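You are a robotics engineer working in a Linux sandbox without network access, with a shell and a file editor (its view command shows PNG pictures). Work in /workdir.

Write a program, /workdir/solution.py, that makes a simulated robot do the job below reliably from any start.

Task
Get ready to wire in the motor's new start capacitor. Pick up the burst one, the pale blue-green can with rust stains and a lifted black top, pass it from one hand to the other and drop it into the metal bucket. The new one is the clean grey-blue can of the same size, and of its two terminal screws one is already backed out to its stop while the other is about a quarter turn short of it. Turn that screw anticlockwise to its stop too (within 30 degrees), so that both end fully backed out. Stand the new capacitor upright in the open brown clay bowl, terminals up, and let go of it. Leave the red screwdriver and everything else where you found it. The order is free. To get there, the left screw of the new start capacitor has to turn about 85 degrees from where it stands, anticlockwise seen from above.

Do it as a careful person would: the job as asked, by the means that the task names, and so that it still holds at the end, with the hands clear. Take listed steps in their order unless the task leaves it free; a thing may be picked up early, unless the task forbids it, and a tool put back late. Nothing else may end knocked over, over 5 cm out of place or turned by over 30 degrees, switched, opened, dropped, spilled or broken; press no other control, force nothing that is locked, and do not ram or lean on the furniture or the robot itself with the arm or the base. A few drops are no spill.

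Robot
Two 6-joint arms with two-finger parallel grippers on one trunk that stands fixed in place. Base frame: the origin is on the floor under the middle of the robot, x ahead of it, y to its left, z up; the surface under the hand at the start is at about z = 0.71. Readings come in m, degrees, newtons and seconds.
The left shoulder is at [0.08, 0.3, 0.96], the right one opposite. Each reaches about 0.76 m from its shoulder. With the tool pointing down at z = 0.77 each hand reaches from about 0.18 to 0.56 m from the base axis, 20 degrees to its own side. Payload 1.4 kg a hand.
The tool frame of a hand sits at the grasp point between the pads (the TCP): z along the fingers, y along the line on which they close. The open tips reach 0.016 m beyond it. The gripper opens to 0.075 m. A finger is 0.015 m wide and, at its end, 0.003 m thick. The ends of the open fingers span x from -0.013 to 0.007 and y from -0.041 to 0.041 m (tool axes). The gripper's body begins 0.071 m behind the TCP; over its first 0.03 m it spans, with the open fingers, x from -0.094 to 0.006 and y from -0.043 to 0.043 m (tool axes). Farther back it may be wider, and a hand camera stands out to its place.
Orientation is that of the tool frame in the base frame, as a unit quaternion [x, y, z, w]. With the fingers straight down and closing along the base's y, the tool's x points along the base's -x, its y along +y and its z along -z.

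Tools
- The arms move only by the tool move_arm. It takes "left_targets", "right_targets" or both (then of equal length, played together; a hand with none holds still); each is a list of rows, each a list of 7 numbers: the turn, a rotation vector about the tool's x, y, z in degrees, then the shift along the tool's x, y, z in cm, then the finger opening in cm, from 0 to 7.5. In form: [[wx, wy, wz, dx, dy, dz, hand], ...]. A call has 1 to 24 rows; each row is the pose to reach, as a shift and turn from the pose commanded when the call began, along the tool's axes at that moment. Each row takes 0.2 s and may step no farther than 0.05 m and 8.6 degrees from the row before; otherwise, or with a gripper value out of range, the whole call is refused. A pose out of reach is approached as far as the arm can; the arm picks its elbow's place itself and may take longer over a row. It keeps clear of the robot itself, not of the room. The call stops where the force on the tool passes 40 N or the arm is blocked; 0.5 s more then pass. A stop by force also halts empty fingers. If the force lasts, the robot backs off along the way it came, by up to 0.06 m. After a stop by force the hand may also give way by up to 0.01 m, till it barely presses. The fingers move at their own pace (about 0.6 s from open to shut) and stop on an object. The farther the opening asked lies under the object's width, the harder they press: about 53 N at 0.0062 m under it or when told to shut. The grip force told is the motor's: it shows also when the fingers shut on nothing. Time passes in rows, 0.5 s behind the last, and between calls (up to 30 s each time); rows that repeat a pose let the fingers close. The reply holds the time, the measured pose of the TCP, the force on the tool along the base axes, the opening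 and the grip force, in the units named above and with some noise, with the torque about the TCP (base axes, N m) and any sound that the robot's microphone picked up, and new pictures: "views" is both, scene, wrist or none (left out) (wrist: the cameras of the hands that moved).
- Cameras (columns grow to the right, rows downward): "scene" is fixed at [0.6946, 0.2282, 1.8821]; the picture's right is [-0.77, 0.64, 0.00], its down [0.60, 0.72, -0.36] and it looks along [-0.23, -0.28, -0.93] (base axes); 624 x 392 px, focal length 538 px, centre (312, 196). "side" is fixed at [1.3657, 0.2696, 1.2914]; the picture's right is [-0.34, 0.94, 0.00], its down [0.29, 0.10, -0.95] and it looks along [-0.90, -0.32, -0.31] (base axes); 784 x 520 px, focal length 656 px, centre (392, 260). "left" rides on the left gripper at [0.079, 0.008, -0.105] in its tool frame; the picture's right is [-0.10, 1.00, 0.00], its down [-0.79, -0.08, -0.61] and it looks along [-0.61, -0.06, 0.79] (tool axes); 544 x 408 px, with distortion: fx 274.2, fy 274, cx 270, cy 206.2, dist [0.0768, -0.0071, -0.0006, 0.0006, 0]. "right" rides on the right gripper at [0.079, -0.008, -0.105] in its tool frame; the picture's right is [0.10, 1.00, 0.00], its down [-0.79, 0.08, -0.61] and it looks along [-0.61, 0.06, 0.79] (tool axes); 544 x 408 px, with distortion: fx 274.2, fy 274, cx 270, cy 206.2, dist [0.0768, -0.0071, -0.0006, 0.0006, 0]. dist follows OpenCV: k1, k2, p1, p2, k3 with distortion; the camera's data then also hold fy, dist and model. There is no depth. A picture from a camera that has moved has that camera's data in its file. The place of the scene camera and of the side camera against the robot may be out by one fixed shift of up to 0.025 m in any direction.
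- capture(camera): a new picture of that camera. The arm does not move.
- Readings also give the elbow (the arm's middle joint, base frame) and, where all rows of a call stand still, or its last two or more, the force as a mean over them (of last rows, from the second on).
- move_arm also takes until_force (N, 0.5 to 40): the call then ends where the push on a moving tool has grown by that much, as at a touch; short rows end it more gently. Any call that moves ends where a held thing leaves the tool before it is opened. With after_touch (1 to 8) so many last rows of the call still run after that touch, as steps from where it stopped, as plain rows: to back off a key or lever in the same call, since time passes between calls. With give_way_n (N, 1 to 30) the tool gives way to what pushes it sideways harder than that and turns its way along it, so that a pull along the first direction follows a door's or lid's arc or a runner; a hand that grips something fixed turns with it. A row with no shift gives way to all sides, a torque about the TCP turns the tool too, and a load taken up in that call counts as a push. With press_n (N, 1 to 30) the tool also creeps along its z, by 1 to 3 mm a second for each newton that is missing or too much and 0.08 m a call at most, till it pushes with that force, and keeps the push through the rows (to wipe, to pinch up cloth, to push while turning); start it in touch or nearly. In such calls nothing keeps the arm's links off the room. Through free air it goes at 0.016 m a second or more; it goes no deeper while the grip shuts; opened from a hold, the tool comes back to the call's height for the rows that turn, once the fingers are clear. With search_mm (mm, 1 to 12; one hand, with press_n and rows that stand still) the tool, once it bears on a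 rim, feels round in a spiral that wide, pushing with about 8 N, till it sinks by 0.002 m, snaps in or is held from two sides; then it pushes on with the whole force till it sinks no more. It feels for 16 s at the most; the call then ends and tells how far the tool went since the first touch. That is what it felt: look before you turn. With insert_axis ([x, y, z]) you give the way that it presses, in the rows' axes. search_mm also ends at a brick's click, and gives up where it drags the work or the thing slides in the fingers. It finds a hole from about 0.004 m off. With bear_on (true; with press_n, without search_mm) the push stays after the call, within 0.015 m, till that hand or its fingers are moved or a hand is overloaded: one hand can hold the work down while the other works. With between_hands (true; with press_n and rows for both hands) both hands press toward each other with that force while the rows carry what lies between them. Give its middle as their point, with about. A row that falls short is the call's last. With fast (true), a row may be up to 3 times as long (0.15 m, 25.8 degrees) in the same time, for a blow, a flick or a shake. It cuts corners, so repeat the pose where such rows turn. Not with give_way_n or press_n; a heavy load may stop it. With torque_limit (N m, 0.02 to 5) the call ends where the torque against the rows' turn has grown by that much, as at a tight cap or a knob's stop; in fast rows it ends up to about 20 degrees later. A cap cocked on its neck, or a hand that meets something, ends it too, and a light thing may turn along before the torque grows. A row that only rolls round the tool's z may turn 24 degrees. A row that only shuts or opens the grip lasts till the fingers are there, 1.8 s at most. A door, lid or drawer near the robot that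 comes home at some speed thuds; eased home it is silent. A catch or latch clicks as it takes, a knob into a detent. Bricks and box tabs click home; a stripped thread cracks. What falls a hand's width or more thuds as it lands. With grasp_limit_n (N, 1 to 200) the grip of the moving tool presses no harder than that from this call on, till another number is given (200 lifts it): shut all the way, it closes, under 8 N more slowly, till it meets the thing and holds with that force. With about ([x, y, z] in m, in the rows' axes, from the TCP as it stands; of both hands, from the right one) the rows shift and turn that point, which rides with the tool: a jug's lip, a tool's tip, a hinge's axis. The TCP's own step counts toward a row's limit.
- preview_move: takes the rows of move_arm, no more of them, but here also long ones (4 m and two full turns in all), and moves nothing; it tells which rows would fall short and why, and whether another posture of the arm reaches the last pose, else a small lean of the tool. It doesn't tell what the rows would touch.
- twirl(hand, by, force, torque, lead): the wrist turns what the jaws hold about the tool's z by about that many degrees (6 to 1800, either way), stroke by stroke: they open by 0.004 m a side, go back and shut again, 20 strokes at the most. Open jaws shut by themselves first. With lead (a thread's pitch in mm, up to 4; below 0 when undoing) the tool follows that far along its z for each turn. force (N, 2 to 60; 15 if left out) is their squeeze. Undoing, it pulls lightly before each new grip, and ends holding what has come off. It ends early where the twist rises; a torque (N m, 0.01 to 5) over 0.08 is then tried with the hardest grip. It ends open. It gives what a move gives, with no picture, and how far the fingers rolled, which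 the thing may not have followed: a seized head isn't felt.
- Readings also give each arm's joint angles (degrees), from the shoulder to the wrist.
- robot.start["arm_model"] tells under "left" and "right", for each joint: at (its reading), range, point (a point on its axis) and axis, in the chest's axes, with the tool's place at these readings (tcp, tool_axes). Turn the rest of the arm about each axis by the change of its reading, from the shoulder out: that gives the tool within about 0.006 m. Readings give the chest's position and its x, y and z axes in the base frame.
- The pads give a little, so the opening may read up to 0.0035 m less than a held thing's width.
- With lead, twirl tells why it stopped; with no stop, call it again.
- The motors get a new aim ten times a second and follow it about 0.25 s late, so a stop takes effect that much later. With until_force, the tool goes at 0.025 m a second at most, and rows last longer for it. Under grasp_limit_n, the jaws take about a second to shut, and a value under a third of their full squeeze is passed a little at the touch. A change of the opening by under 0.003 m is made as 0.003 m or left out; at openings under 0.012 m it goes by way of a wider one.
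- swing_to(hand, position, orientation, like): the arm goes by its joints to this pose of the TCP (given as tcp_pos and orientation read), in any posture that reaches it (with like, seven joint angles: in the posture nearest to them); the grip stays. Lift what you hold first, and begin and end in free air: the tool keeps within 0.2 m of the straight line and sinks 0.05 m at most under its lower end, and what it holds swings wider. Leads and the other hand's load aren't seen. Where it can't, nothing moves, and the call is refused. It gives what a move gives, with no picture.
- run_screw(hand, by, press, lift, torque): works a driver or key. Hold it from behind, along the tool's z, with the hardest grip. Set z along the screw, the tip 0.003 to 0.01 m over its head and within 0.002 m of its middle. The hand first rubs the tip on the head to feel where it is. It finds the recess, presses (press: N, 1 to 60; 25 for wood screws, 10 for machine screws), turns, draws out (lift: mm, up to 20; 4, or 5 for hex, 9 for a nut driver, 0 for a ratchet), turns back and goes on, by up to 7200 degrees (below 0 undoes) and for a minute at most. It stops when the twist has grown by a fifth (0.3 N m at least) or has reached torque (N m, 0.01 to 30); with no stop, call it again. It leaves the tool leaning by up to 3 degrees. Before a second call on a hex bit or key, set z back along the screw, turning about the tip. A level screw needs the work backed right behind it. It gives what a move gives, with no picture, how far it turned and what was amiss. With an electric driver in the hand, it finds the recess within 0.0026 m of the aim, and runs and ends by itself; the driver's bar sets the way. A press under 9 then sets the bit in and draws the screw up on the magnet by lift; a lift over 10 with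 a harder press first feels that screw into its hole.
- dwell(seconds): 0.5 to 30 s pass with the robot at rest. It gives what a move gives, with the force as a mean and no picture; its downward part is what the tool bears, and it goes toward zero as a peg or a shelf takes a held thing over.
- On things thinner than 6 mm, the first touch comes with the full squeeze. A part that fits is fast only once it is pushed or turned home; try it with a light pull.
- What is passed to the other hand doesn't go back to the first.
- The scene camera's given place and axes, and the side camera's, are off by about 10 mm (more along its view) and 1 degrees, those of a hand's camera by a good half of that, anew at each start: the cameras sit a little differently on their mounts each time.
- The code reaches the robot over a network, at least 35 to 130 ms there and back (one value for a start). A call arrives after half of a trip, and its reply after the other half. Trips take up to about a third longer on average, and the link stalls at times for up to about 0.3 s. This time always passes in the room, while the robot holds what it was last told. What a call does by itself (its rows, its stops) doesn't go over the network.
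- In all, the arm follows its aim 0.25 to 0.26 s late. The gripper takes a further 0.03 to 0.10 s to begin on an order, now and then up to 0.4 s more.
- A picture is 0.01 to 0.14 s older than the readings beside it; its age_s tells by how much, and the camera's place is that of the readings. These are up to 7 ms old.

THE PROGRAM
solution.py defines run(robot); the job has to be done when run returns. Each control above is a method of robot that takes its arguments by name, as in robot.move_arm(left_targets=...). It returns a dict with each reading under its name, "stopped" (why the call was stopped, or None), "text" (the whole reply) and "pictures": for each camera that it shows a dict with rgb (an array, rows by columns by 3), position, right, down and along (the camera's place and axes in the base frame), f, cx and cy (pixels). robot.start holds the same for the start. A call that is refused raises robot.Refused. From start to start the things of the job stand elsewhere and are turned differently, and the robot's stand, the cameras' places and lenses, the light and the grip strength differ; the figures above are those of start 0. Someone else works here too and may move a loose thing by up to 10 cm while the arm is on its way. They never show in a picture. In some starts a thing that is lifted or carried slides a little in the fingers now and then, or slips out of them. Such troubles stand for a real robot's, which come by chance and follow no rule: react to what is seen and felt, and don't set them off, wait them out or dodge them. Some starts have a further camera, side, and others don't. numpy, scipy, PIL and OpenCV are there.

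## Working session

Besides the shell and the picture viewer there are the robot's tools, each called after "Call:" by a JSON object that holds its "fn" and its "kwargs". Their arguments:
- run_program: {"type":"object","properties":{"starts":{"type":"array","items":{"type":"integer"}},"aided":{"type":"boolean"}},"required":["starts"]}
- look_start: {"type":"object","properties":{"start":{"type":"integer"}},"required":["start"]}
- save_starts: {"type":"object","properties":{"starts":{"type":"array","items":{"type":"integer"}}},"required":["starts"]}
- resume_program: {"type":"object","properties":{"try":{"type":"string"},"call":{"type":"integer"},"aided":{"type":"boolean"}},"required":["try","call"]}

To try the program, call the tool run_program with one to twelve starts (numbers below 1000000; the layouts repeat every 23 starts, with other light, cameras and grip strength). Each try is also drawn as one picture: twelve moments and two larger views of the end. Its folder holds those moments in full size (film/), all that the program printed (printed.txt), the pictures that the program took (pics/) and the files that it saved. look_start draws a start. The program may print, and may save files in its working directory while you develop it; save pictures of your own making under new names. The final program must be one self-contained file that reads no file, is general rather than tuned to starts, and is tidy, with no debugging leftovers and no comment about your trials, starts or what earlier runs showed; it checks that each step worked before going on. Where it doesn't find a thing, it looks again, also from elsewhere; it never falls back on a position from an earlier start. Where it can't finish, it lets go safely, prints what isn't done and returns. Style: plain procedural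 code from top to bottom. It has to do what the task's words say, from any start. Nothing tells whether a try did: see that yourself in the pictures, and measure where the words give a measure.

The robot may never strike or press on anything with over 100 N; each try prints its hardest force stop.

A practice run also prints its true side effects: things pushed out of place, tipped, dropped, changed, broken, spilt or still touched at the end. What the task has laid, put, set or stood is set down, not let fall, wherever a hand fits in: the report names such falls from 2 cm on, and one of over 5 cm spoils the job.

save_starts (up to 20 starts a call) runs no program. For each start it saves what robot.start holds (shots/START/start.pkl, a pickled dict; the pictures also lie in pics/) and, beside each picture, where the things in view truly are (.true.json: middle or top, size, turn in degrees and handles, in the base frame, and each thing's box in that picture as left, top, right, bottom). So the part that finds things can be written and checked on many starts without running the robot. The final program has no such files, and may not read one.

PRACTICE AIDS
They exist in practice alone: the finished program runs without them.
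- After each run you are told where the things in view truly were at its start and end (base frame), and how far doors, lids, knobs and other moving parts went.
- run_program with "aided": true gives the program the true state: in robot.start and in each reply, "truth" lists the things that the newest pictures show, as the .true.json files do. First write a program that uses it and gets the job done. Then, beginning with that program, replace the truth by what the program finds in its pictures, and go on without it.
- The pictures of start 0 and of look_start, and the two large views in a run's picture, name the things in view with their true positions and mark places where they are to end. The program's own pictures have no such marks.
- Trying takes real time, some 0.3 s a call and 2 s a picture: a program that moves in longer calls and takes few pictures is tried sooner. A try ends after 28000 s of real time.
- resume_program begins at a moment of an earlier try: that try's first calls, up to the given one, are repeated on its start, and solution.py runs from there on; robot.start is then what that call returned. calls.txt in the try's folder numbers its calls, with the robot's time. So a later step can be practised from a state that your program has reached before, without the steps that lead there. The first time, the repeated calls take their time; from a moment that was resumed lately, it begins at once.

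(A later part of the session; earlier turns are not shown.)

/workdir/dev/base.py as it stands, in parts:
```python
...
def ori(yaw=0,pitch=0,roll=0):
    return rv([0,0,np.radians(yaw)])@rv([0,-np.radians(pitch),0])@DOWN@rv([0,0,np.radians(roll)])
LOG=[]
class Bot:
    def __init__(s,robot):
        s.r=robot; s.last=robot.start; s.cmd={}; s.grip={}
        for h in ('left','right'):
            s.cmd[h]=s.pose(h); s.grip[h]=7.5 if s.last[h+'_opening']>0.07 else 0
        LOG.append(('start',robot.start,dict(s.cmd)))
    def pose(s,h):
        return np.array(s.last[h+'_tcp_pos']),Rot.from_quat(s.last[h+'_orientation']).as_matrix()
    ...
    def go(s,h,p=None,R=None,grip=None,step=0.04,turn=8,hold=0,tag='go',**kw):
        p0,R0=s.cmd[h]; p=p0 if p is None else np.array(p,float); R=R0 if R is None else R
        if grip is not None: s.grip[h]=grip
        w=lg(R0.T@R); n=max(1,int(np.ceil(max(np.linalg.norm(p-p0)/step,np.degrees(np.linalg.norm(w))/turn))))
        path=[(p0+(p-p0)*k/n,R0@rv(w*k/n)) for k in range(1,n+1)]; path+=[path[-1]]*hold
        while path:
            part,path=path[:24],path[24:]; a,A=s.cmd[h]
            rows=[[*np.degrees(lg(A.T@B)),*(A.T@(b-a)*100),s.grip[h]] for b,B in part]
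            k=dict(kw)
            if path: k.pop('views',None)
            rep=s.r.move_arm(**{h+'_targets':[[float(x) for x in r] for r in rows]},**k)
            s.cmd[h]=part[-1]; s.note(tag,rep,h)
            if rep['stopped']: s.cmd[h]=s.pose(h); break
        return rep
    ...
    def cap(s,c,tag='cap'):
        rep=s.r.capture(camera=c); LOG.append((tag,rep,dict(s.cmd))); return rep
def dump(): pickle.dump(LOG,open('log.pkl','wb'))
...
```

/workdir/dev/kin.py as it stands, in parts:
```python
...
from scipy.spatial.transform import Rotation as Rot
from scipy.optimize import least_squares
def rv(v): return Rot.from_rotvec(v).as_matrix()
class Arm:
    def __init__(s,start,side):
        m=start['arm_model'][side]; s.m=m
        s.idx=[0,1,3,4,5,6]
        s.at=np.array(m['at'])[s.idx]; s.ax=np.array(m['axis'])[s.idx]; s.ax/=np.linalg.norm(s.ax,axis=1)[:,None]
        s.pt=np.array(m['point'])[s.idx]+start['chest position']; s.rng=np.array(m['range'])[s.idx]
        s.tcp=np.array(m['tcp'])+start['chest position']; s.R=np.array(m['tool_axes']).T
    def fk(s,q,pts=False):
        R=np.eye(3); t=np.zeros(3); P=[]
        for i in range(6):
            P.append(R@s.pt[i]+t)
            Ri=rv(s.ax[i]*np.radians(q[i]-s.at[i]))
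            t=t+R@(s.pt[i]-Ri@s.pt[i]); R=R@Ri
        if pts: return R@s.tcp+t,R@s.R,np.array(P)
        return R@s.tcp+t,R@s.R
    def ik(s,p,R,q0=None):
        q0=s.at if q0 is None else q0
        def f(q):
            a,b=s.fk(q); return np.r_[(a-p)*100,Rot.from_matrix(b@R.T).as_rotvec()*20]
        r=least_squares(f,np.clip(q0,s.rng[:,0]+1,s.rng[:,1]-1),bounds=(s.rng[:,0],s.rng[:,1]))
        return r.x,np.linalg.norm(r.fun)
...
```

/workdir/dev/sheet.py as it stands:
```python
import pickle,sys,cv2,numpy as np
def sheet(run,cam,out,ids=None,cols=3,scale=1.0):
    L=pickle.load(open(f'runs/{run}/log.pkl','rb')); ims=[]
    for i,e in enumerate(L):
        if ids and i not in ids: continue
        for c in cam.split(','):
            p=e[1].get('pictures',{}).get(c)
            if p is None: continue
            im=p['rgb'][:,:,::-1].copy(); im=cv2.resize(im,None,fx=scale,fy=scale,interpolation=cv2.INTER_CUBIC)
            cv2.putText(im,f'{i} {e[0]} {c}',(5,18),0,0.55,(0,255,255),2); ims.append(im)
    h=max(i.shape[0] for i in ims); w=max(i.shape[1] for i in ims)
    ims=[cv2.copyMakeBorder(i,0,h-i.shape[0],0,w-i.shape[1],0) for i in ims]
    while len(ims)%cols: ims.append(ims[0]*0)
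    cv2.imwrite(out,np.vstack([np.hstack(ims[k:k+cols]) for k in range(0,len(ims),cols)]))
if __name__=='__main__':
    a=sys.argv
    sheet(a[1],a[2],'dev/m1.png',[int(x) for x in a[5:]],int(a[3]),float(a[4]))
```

View /workdir/dev/m1.png

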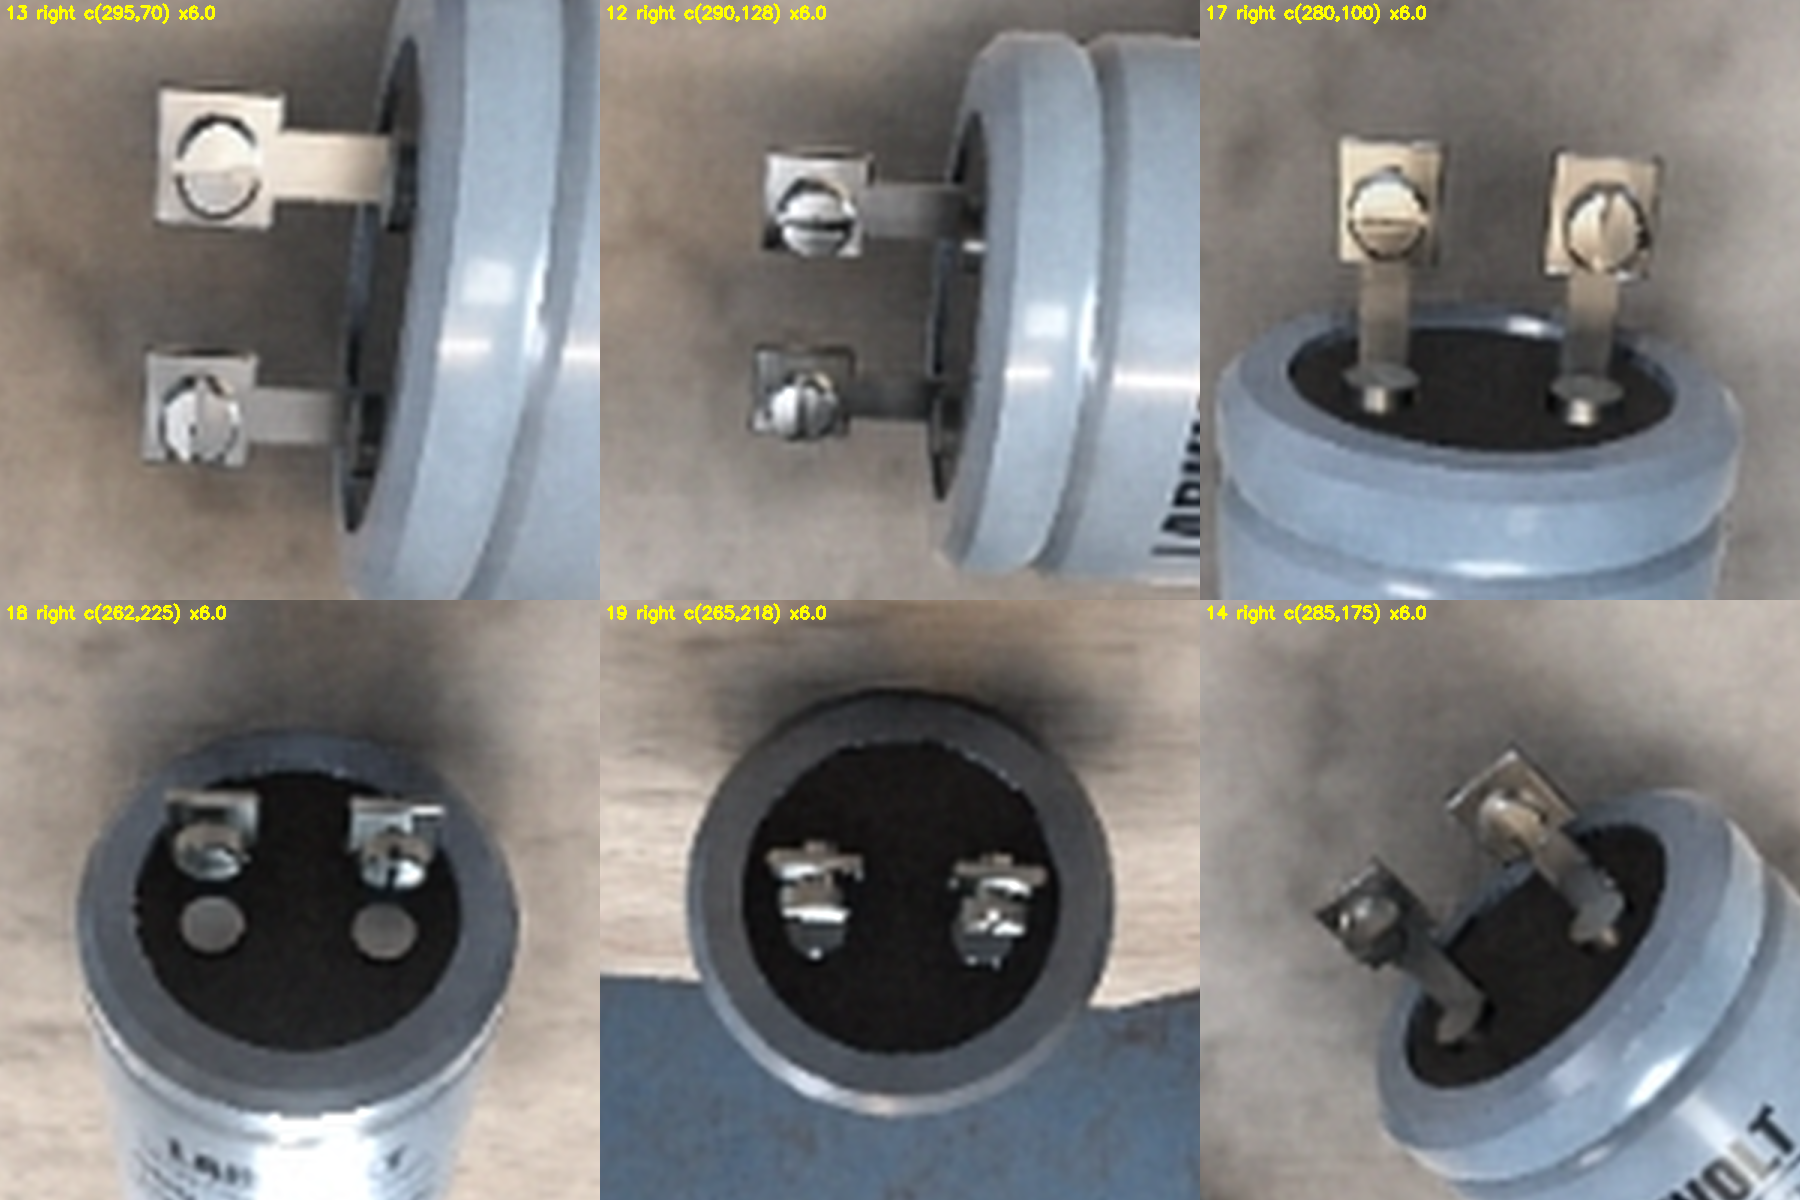

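```bash
cd /workdir; cat > dev/e3.py <<'E'
def run(robot):
    b=Bot(robot)
    try:
        b.go('left',[0.33,0.25,1.0],ori(0,20))
        b.go('left',[0.34,0.12,0.93],ori(-80,50),hold=2)
        b.go('right',[0.36,-0.2,0.93],ori(0,0),grip=0.0)
        b.go('right',[0.36,0.03,0.925],ori(0,0),hold=2); b.cap('left')
        b.go('right',[0.36,0.06,0.925],ori(0,0),hold=2); b.cap('left')
        b.go('right',[0.36,0.06,0.925],ori(-45,0),grip=1,hold=2); b.cap('left')
        b.go('right',[0.36,0.03,0.925],ori(60,0),hold=2); b.cap('left')
        b.cap('side')
    finally: dump()
E
cat dev/base.py dev/e3.py > solution.py
```

```text
(no output)
```

Call:
{"fn": "run_program", "kwargs": {"starts": [1], "aided": true}}

```text
start 1: the program ran to its end; ended at 16 s after 12 calls; force stops 0; side effects: none; picture: runs/005_start1/film.png
truly, at the start (base frame, m): burst start capacitor middle [0.511, -0.19, 0.735], turned -90.0 degrees; metal bucket middle [0.654, 0.366, 0.841], turned 28.0 degrees; left screw of the new start capacitor middle [0.583, -0.04, 0.737], turned to 1110.0 degrees (shut 0.0, open 1200.0); new start capacitor middle [0.529, -0.05, 0.735], turned -90.0 degrees; clay bowl middle [0.775, -0.154, 0.748], turned -62.0 degrees; red screwdriver middle [0.502, -0.397, 0.723], turned -90.0 degrees; metal bucket handle middle [0.697, 0.284, 0.946], turned to 93.0 degrees (shut 93.0, open -93.0); right screw of the new start capacitor middle [0.583, -0.059, 0.737], turned to 1200.0 degrees (shut 0.0, open 1200.0)
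truly, at the end (base frame, m): burst start capacitor middle [0.511, -0.19, 0.735], turned -90.0 degrees; metal bucket middle [0.654, 0.366, 0.841], turned 28.0 degrees; left screw of the new start capacitor middle [0.583, -0.04, 0.737], turned to 1110.0 degrees (shut 0.0, open 1200.0); new start capacitor middle [0.529, -0.05, 0.735], turned -90.0 degrees; clay bowl middle [0.775, -0.154, 0.748], turned -62.0 degrees; metal bucket handle middle [0.697, 0.284, 0.946], turned to 93.0 degrees (shut 93.0, open -93.0); red screwdriver middle [0.502, -0.397, 0.723], turned -90.0 degrees
truly, parts that move: left screw of the new start capacitor turns from 0 (shut) to 1200 (open) degrees: 1110 at the start, 1110 to 1110 on the way, 1110 at the end; metal bucket handle turns from 93 (shut) to -93 (open) degrees: 93 at the start, 93 to 93 on the way, 93 at the end; right screw of the new start capacitor turns from 0 (shut) to 1200 (open) degrees: 1200 at the start, 1200 to 1200 on the way, 1200 at the end
1 go left t 1.4 p [0.3326 0.2485 0.999 ] err mm [ 2.6 -1.5 -1. ] deg [-0.4 -0.2 -0.3] F [3.8, -0.2, 2.0] T [-0.1, -0.03, -0.08] open 0.075 0.1 None q [11.1, -7.7, 0.0, 107.3, 60.5, 93.4, 10.3]
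2 go left t 4.6 p [0.3389 0.1219 0.9305] err mm [-1.1  1.9  0.5] deg [0.6 0.1 0.5] F [-3.4, 1.0, -0.2] T [0.03, 0.01, 0.02] open 0.075 0.1 None q [17.5, -4.1, 0.0, 127.9, 27.5, 47.9, -50.8]
3 go right t 5.8 p [ 0.3567 -0.2009  0.925 ] err mm [-3.3 -0.9 -5. ] deg [-0.6  0.8  0. ] F [-3.0, -1.8, -2.7] T [-0.01, -0.05, 0.08] open 0.0 38.4 None q [16.3, 20.0, 0.0, 93.7, 67.2, 90.2, 16.3]
4 go right t 8.0 p [0.3589 0.0297 0.9293] err mm [-1.1 -0.3  4.3] deg [ 0.6 -0.3  0.2] F [2.1, 1.6, 1.0] T [0.02, 0.03, 0.03] open 0.0 38.4 None q [43.8, 50.7, 0.0, 43.4, 85.3, 89.8, 43.6]
6 go right t 8.9 p [0.3585 0.0398 0.9273] err mm [ -1.5 -20.2   2.3] deg [ 0.6 -0.2  0.1] F [-7.8, -7.9, -2.7] T [-0.01, 0.04, 0.07] open 0.0 38.6 None q [44.7, 54.3, 0.0, 37.2, 88.1, 89.8, 44.6]
8 go right t 12.0 p [0.3464 0.0266 0.9195] err mm [-13.6 -33.4  -5.5] deg [-2.7  2.5  4. ] F [2.5, 0.3, 2.4] T [0.49, -0.23, 0.42] open 0.0099 0.1 None q [43.1, 43.1, 0.0, 59.2, 81.4, 90.4, 84.1]
10 go right t 15.9 p [0.3607 0.0082 0.9188] err mm [  0.7 -21.8  -6.2] deg [-0.5  0.4 -0.4] F [5.6, 5.5, 1.5] T [-0.04, 0.0, 0.0] open 0.0099 0.0 None q [47.0, 51.3, 0.0, 44.9, 84.5, 90.1, -12.6]
```

```bash
cd /workdir; python3 dev/sheet.py 005_start1 left,side 3 1.2 5 7 9 11 12; python3 -c "
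import pickle
L=pickle.load(open('runs/005_start1/log.pkl','rb'))
for i in [6,8,10]: print([l for l in L[i][1]['text'].split('\n') if 'row' in l])"
```

```text
['right hand out of reach, approached as far as the arm can: row 1 (row 1: joint 4 at its end (1 is at the shoulder); short by 0.02 m and 0.0 degrees)']
[]
[]
```

View /workdir/dev/m1.png

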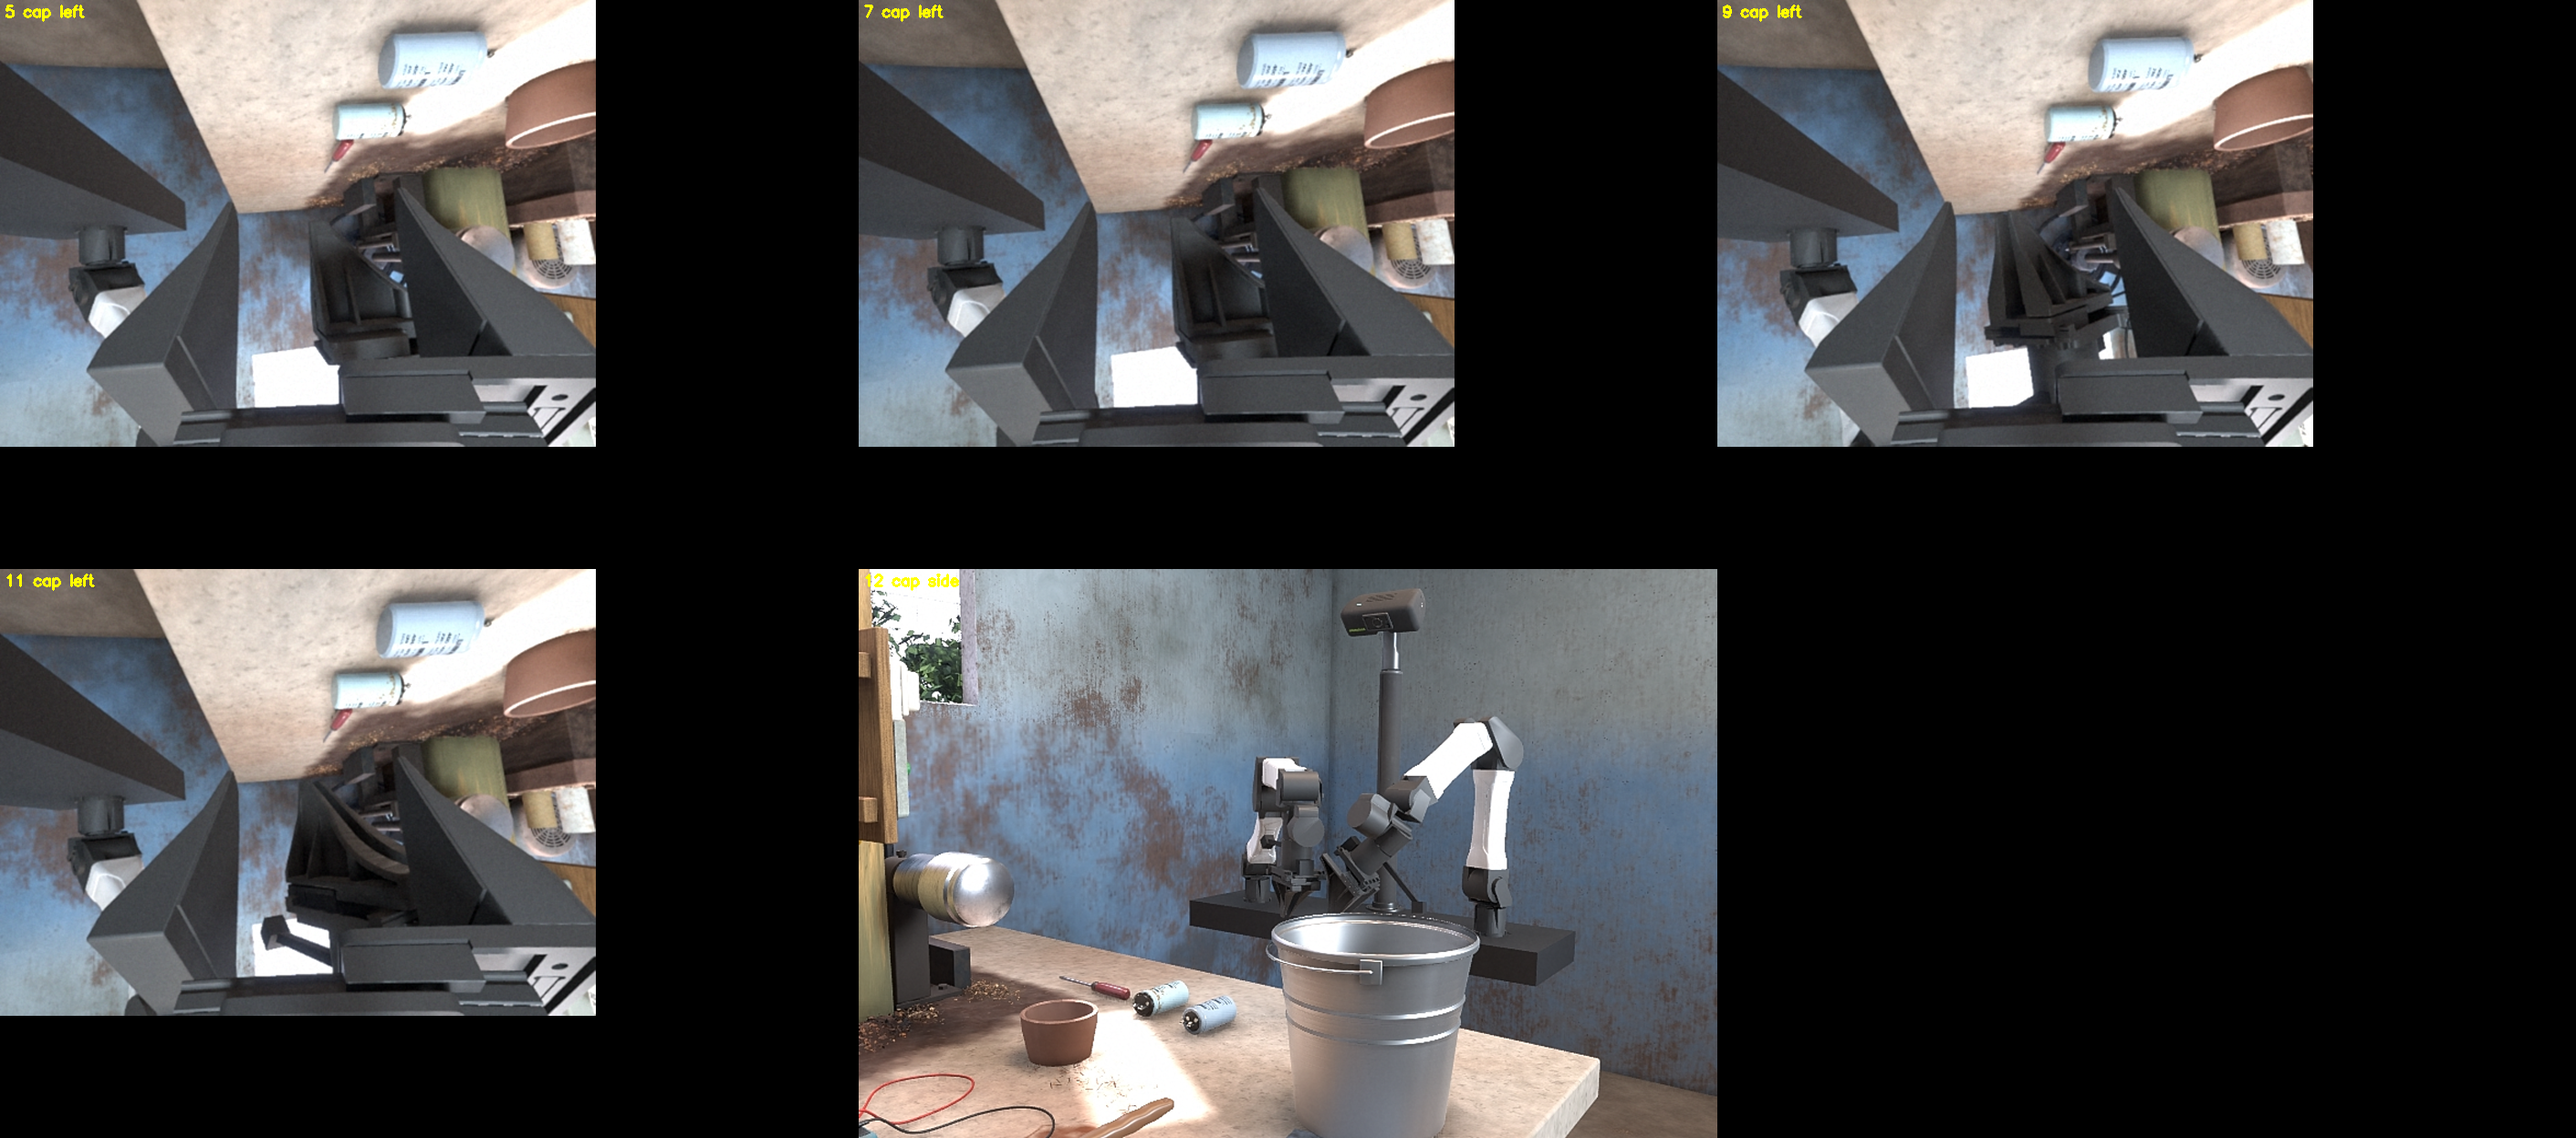

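```bash
cd /workdir; cat > dev/e3.py <<'E'
def run(robot):
    b=Bot(robot)
    try:
        b.go('right',[0.36,-0.12,0.85],ori(60,60),grip=0.0)
        b.go('right',[0.36,0.03,0.80],ori(75,90,0),hold=2)
        b.go('right',[0.38,0.05,0.80],ori(75,90,-90),hold=2)
        b.go('left',[0.42,0.20,0.87],ori(0,0))
        b.go('left',[0.44,0.12,0.86],ori(0,0),hold=2,views='both')
        b.go('left',[0.44,0.12,0.83],ori(0,0),hold=2,views='wrist')
        b.go('right',grip=1,hold=3); b.cap('left')
        b.go('left',[0.44,0.2,0.87],ori(0,0),hold=2)
        b.go('right',[0.38,0.05,0.83],ori(75,90,0),hold=2)
        b.go('left',[0.44,0.12,0.86],ori(0,0),hold=2,views='wrist')
    finally: dump()
E
cat dev/base.py dev/e3.py > solution.py
```

```text
(no output)
```

Call:
{"fn": "run_program", "kwargs": {"starts": [1], "aided": true}}

```text
start 1: the program ran to its end; ended at 18 s after 11 calls; force stops 0; side effects: none; picture: runs/006_start1/film.png
truly, at the start (base frame, m): burst start capacitor middle [0.511, -0.19, 0.735], turned -90.0 degrees; metal bucket middle [0.654, 0.366, 0.841], turned 28.0 degrees; left screw of the new start capacitor middle [0.583, -0.04, 0.737], turned to 1110.0 degrees (shut 0.0, open 1200.0); new start capacitor middle [0.529, -0.05, 0.735], turned -90.0 degrees; clay bowl middle [0.775, -0.154, 0.748], turned -62.0 degrees; red screwdriver middle [0.502, -0.397, 0.723], turned -90.0 degrees; metal bucket handle middle [0.697, 0.284, 0.946], turned to 93.0 degrees (shut 93.0, open -93.0); right screw of the new start capacitor middle [0.583, -0.059, 0.737], turned to 1200.0 degrees (shut 0.0, open 1200.0)
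truly, at the end (base frame, m): burst start capacitor middle [0.511, -0.19, 0.735], turned -90.0 degrees; metal bucket middle [0.654, 0.366, 0.841], turned 28.0 degrees; new start capacitor middle [0.529, -0.05, 0.735], turned -90.0 degrees; clay bowl middle [0.775, -0.154, 0.748], turned -62.0 degrees; left screw of the burst start capacitor middle [0.567, -0.18, 0.736], turned to 300.0 degrees (shut 0.0, open 1200.0); metal bucket handle middle [0.697, 0.284, 0.946], turned to 93.0 degrees (shut 93.0, open -93.0); red screwdriver middle [0.502, -0.397, 0.723], turned -90.0 degrees
truly, parts that move: left screw of the new start capacitor turns from 0 (shut) to 1200 (open) degrees: 1110 at the start, 1110 to 1110 on the way, 1110 at the end; metal bucket handle turns from 93 (shut) to -93 (open) degrees: 93 at the start, 93 to 93 on the way, 93 at the end; right screw of the new start capacitor turns from 0 (shut) to 1200 (open) degrees: 1200 at the start, 1200 to 1200 on the way, 1200 at the end; left screw of the burst start capacitor turns from 0 (shut) to 1200 (open) degrees: 300 at the start, 300 to 300 on the way, 300 at the end
1 go right t 2.8 p [ 0.3635 -0.1218  0.8536] err mm [ 3.5 -1.8  3.6] deg [ 0.1 -0.3 -0.7] F [0.5, -0.1, 3.4] T [-0.1, 0.12, -0.11] open 0.0 37.5 None q [16.8, 5.1, 0.0, 152.3, -29.7, 54.1, -24.6]
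2 go right t 4.2 p [ 0.361  -0.0162  0.8176] err mm [  1.  -46.2  17.6] deg [-9.   3.6 -5.1] F [-0.7, -2.2, 4.4] T [-0.03, -0.01, -0.06] open 0.0 37.4 None q [28.8, 41.8, 0.0, 148.6, -87.7, 49.5, -7.6]
3 go right t 5.6 p [ 0.3684 -0.0107  0.8191] err mm [-11.6 -60.7  19.1] deg [11.6 68.  -9.5] F [0.1, -0.2, 2.6] T [-0.05, 0.05, 0.01] open 0.0 37.7 None q [31.2, 42.0, 0.0, 148.6, -87.8, 51.0, -29.7]
4 go left t 6.8 p [0.4188 0.2015 0.8715] err mm [-1.2  1.5  1.5] deg [ 0.1 -0.5 -0.3] F [-6.0, 1.9, -0.3] T [-0.03, -0.07, -0.06] open 0.075 0.0 None q [13.9, 34.4, 0.0, 84.4, 60.8, 90.2, 13.6]
5 go left t 8.3 p [0.4398 0.1216 0.8642] err mm [-0.2  1.6  4.2] deg [-0.1 -0.5 -0.3] F [-6.0, 2.9, -0.8] T [-0.05, -0.03, -0.07] open 0.075 0.1 None q [22.9, 45.7, 0.0, 67.2, 66.7, 90.0, 22.5]
6 go left t 9.6 p [0.441  0.1205 0.8376] err mm [1.  0.5 7.6] deg [-0.2 -0.5 -0.3] F [0.9, 0.7, 1.9] T [-0.01, 0.04, -0.03] open 0.075 0.1 None q [23.0, 47.3, 0.0, 70.4, 61.7, 90.0, 22.6]
7 go right t 11.1 p [ 0.3683 -0.011   0.8187] err mm [-11.7 -61.   18.7] deg [11.6 67.9 -9.7] F [0.5, -0.7, -0.4] T [0.04, -0.05, 0.01] open 0.0099 0.0 None q [31.2, 42.0, 0.0, 148.6, -87.6, 51.0, -29.7]
9 go left t 12.8 p [0.4406 0.1996 0.8681] err mm [ 0.6 -0.4 -1.9] deg [0.3 0.3 0.2] F [3.9, -1.4, -0.4] T [0.0, -0.02, 0.05] open 0.075 0.1 None q [13.4, 40.4, 0.0, 75.4, 64.5, 90.2, 13.5]
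10 go right t 16.3 p [ 0.3928 -0.0181  0.8301] err mm [ 12.8 -68.1   0.1] deg [11.3 67.7 -9.6] F [-2.6, -0.5, 2.4] T [-0.02, -0.04, -0.04] open 0.0099 0.0 None q [20.1, 46.4, 0.0, 134.2, -74.7, 40.3, 55.9]
11 go left t 17.9 p [0.4388 0.1207 0.8645] err mm [-1.2  0.7  4.5] deg [-0.1 -0.3 -0.3] F [-6.4, 2.6, -0.8] T [-0.07, -0.01, -0.03] open 0.075 0.1 None q [23.1, 45.6, 0.0, 67.3, 66.8, 90.0, 22.7]
```

```bash
cd /workdir; python3 dev/sheet.py 006_start1 left,scene 3 1.1
```

```text
(no output)
```

View /workdir/dev/m1.png

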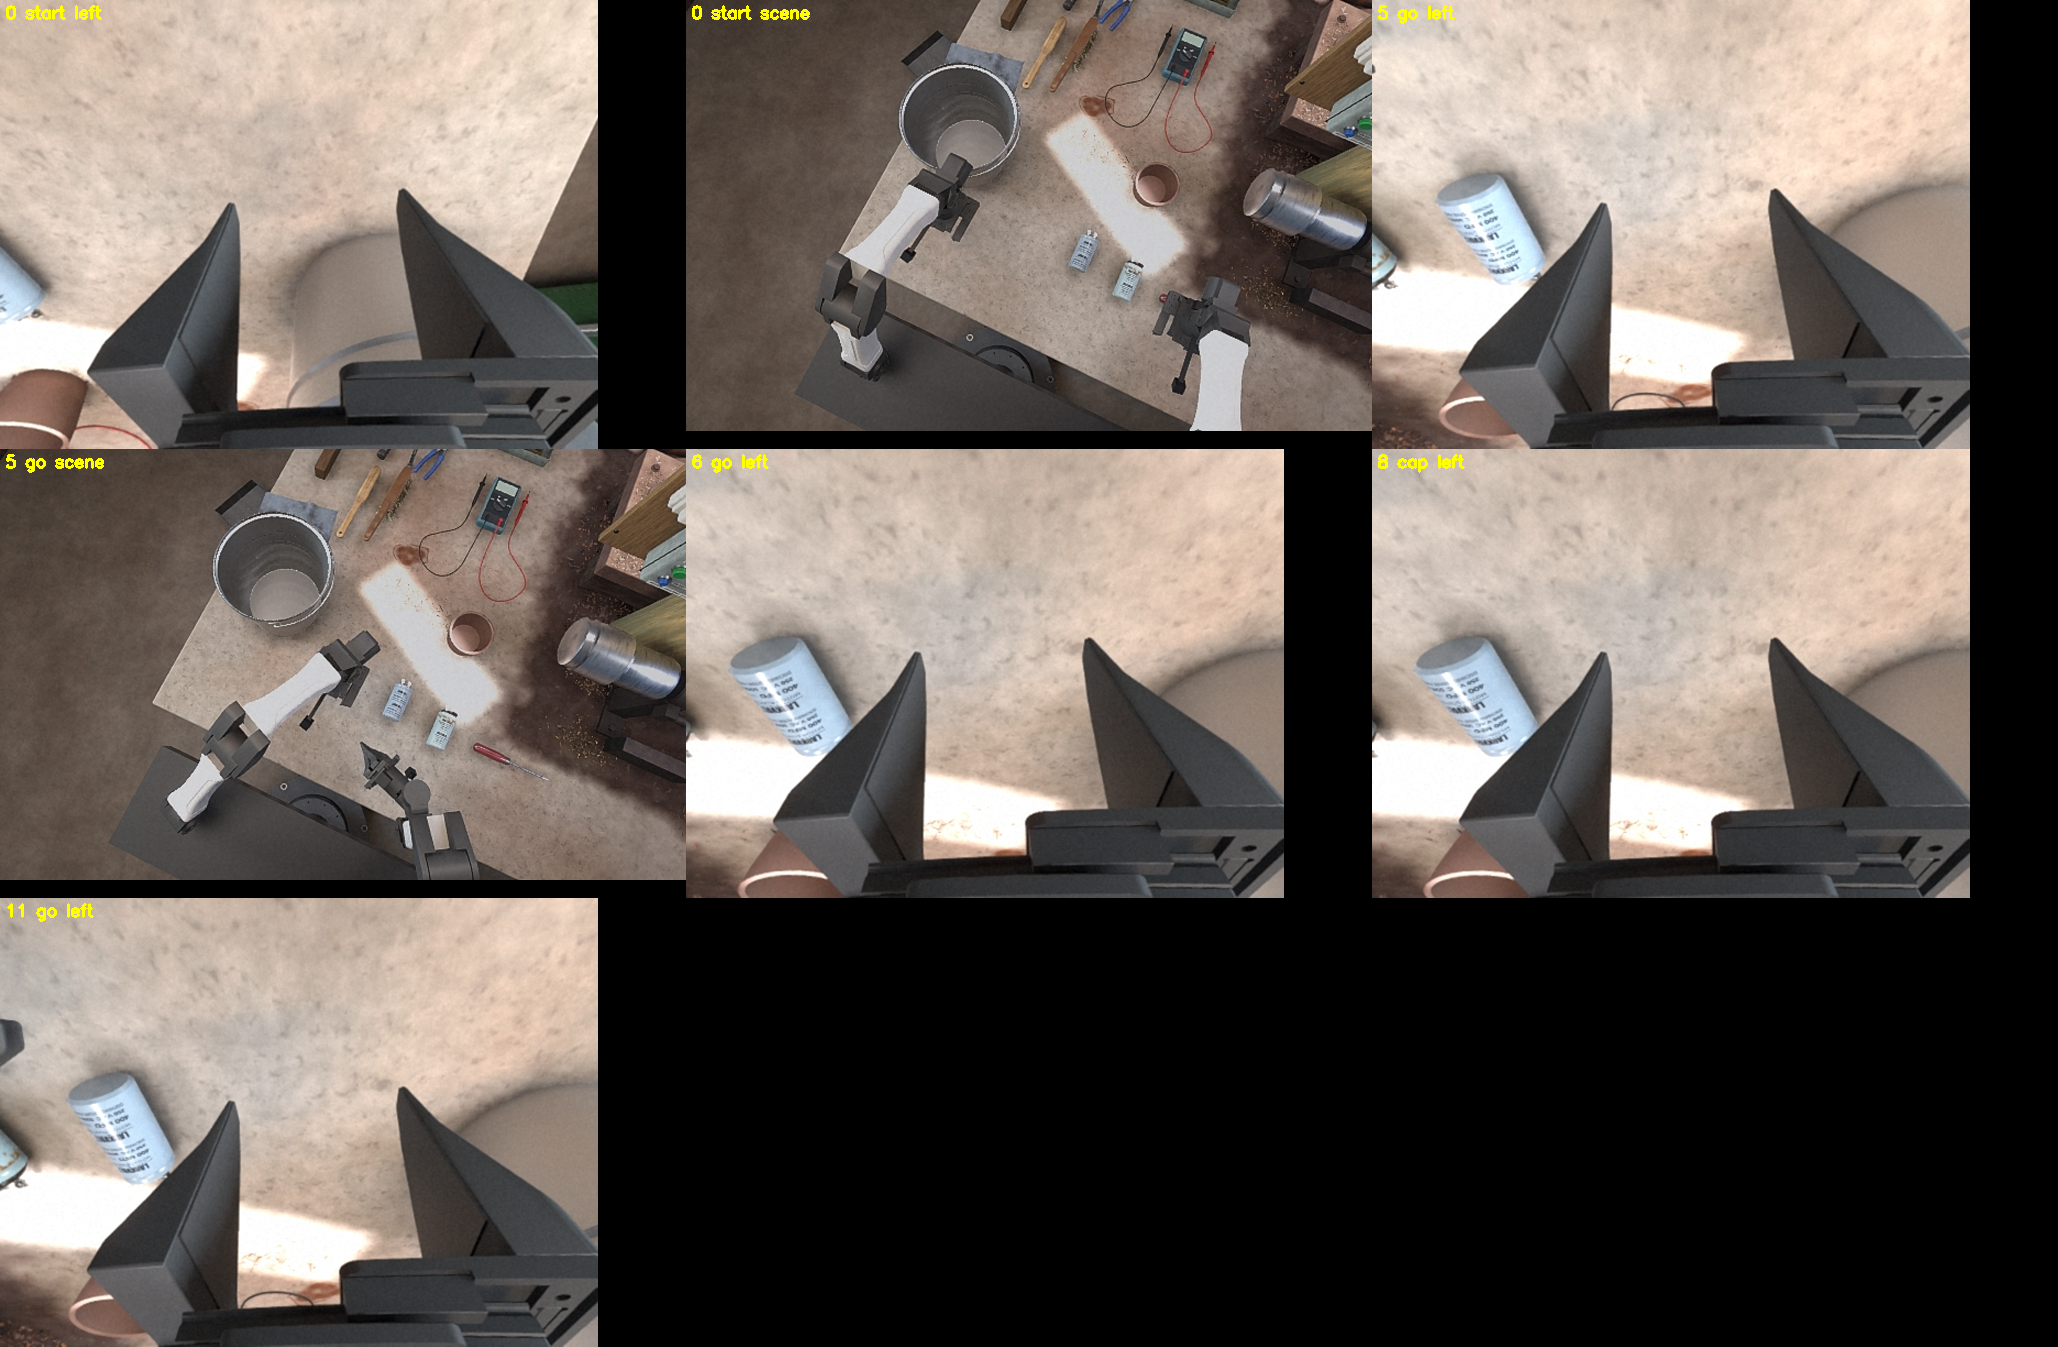

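```bash
cd /workdir; python3 - <<'E'
import re
k=open('dev/kin.py').read()
arm=k[k.index('class Arm'):k.index('DOWN=')]
b=open('dev/base.py').read()
b=b.replace('LOG=[]','from scipy.optimize import least_squares\n'+arm+'LOG=[]')
b=b.replace("        LOG.append(('start'","        s.arm={h:Arm(MODEL(robot),h) for h in s.cmd}\n        LOG.append(('start'")
b=b.replace("        if grip is not None: s.grip[h]=grip\n","        if grip is not None: s.grip[h]=grip\n        q,e=s.arm[h].ik(p,R,np.array(s.last[h+'_joint angles'])[s.arm[h].idx]); assert e<0.3,('out of reach',h,p,q,e)\n")
b=b.replace("            if rep['stopped']:","            if 'out of reach' in rep['text']: print('OUT OF REACH'); s.cmd[h]=s.pose(h)\n            if rep['stopped']:")
b=b.replace("LOG=[]","LOG=[]\ndef MODEL(robot): return robot.start")
open('dev/base.py','w').write(b)
E
cat > dev/t.py <<'E'
exec(open('dev/base.py').read())
s=pickle.load(open('shots/1/start.pkl','rb')); A=Arm(s,'right'); L=Arm(s,'left')
for p,o in [([0.46,0.10,0.88],(50,90,-90)),([0.46,0.10,0.88],(50,90,90)),([0.46,0.10,0.88],(50,90,0))]:
    print(A.ik(np.array(p),ori(*o)), ori(*o)[:,0])
for p,o in [([0.53,0.12,0.90],(0,20)),([0.50,0.17,0.90],(-30,10)),([0.50,0.17,0.90],(30,10))]:
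    R=ori(*o);print(L.ik(np.array(p),R), p+R@[0.079,0,-0.105])
E
python3 dev/t.py
```

```text
(array([ 49.2632,  53.8767, 118.9812, -82.864 ,  89.2627, -89.9949]), np.float64(1.1279199165230667e-11)) [ 0.766  -0.6428 -0.    ]
(array([ 36.7989,  54.8075, 116.0321, -80.8456,  76.7988,  90.0046]), np.float64(5.192991445014174e-12)) [-0.766   0.6428 -0.    ]
(array([ 42.9352,  45.1283, 120.444 , -75.5786,  82.9349,   0.0048]), np.float64(4.754843555770449e-10)) [-0. -0. -1.]
(array([21.6182, 46.8478, 56.7249, 57.7302, 97.2365, 20.4251]), np.float64(6.247473322585231e-10)) [0.4199 0.12   0.9716]
(array([ 16.8752,  45.3613,  58.6642,  66.2285,  87.7374, -12.9325]), np.float64(3.6123113834916386e-12)) [0.4168 0.218  0.9897]
(array([15.1913, 45.1783, 58.8722, 68.8625, 97.0745, 44.7527]), np.float64(8.25397261570598e-14)) [0.4168 0.122  0.9897]
```

```bash
cd /workdir; cat > dev/e3.py <<'E'
def run(robot):
    b=Bot(robot)
    try:
        b.go('right',[0.46,-0.12,0.88],ori(30,60),grip=0.0)
        b.go('right',[0.46,0.10,0.88],ori(50,90,0),hold=2)
        b.go('left',[0.42,0.26,0.92],ori(0,10))
        b.go('left',[0.44,0.22,0.93],ori(0,10))
        b.go('left',[0.52,0.15,0.93],ori(0,15),hold=2,views='both')
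        b.go('right',grip=1,hold=3); b.cap('left')
        b.go('left',[0.44,0.22,0.93],ori(0,10))
        b.go('right',[0.46,0.10,0.88],ori(50,90,-90),hold=2,grip=0)
        b.go('left',[0.52,0.15,0.93],ori(0,15),hold=2,views='both')
        b.go('left',[0.53,0.15,0.90],ori(0,15),hold=2,views='both')
    finally: dump()
E
cat dev/base.py dev/e3.py > solution.py
```

```text
(no output)
```

Call:
{"fn": "run_program", "kwargs": {"starts": [1], "aided": true}}

```text
start 1: the program ran to its end; ended at 18 s after 11 calls; force stops 0; side effects: none; picture: runs/007_start1/film.png
truly, at the start (base frame, m): burst start capacitor middle [0.511, -0.19, 0.735], turned -90.0 degrees; metal bucket middle [0.654, 0.366, 0.841], turned 28.0 degrees; left screw of the new start capacitor middle [0.583, -0.04, 0.737], turned to 1110.0 degrees (shut 0.0, open 1200.0); new start capacitor middle [0.529, -0.05, 0.735], turned -90.0 degrees; clay bowl middle [0.775, -0.154, 0.748], turned -62.0 degrees; red screwdriver middle [0.502, -0.397, 0.723], turned -90.0 degrees; metal bucket handle middle [0.697, 0.284, 0.946], turned to 93.0 degrees (shut 93.0, open -93.0); right screw of the new start capacitor middle [0.583, -0.059, 0.737], turned to 1200.0 degrees (shut 0.0, open 1200.0)
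truly, at the end (base frame, m): burst start capacitor middle [0.511, -0.19, 0.735], turned -90.0 degrees; metal bucket middle [0.654, 0.366, 0.841], turned 28.0 degrees; left screw of the new start capacitor middle [0.583, -0.04, 0.737], turned to 1110.0 degrees (shut 0.0, open 1200.0); new start capacitor middle [0.529, -0.05, 0.735], turned -90.0 degrees; clay bowl middle [0.775, -0.154, 0.748], turned -62.0 degrees; metal bucket handle middle [0.697, 0.284, 0.946], turned to 93.0 degrees (shut 93.0, open -93.0); right screw of the new start capacitor middle [0.583, -0.059, 0.737], turned to 1200.0 degrees (shut 0.0, open 1200.0)
truly, parts that move: left screw of the new start capacitor turns from 0 (shut) to 1200 (open) degrees: 1110 at the start, 1110 to 1110 on the way, 1110 at the end; metal bucket handle turns from 93 (shut) to -93 (open) degrees: 93 at the start, 93 to 93 on the way, 93 at the end; right screw of the new start capacitor turns from 0 (shut) to 1200 (open) degrees: 1200 at the start, 1200 to 1200 on the way, 1200 at the end
1 go right t 2.5 p [ 0.462  -0.1214  0.8853] err mm [ 2.  -1.4  5.3] deg [ 0.3 -0.5 -0.4] F [-3.2, -2.7, 1.8] T [-0.01, -0.07, 0.06] open 0.0 37.5 None q [21.8, 11.6, 0.0, 136.6, -28.5, 83.2, -3.9]
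2 go right t 4.7 p [0.4601 0.0989 0.8815] err mm [ 0.1 -1.1  1.5] deg [-0.1  0.3 -0.3] F [-1.7, -2.9, 1.6] T [-0.07, 0.08, 0.0] open 0.0 37.9 None q [42.9, 44.5, 0.0, 120.7, -74.9, 83.3, 0.1]
3 go left t 5.7 p [0.4166 0.26   0.9149] err mm [-3.4  0.  -5.1] deg [ 0.   1.2 -0.2] F [-0.8, -0.3, -2.7] T [-0.01, -0.07, -0.08] open 0.075 0.0 None q [6.1, 21.7, 0.0, 92.6, 56.9, 90.9, 5.9]
4 go left t 6.7 p [0.437  0.2205 0.9314] err mm [-3.   0.5  1.4] deg [-0.2 -0.1 -0.2] F [-7.3, 1.9, -1.3] T [-0.05, -0.04, -0.07] open 0.075 0.1 None q [11.4, 25.8, 0.0, 82.9, 61.3, 91.8, 11.1]
5 go left t 8.3 p [0.5191 0.1511 0.9357] err mm [-0.9  1.1  5.7] deg [-0.4 -0.6 -0.6] F [-3.8, 1.7, -0.7] T [-0.01, -0.01, -0.09] open 0.075 0.1 None q [17.9, 46.5, 0.0, 48.7, 69.8, 94.3, 16.8]
6 go right t 10.8 p [0.4615 0.0982 0.8818] err mm [ 1.5 -1.8  1.8] deg [-0.1  0.1 -0.5] F [0.0, -0.3, -0.7] T [-0.01, 0.01, 0.02] open 0.0099 0.0 None q [42.8, 44.6, 0.0, 120.5, -74.9, 83.3, 0.1]
8 go left t 12.1 p [0.4393 0.2202 0.9274] err mm [-0.7  0.2 -2.6] deg [0.4 0.4 0.5] F [8.5, -1.5, 0.3] T [0.05, 0.03, 0.06] open 0.075 0.1 None q [11.6, 27.1, 0.0, 81.9, 61.7, 92.4, 11.8]
9 go right t 15.5 p [0.4599 0.0987 0.8814] err mm [-0.1 -1.3  1.4] deg [-0.3  0.4  0.1] F [-1.1, -2.8, 2.7] T [-0.06, 0.09, 0.05] open 0.0 38.6 None q [49.1, 53.0, 0.0, 119.5, -82.0, 89.0, -89.8]
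10 go left t 17.1 p [0.5205 0.1485 0.9346] err mm [ 0.5 -1.5  4.6] deg [-0.5 -0.6 -0.3] F [-4.5, 2.3, -1.0] T [-0.06, -0.02, -0.07] open 0.075 0.1 None q [18.1, 47.2, 0.0, 47.7, 70.1, 94.3, 17.3]
11 go left t 18.3 p [0.5301 0.1467 0.9075] err mm [ 0.1 -3.3  7.5] deg [-0.4 -0.6 -0.3] F [0.7, 0.2, 1.3] T [-0.01, 0.05, -0.01] open 0.075 0.1 None q [18.0, 49.7, 0.0, 49.6, 65.8, 94.3, 17.3]
```

```bash
cd /workdir; python3 dev/sheet.py 007_start1 left 2 1.5 5 7 10 11
```

```text
(no output)
```

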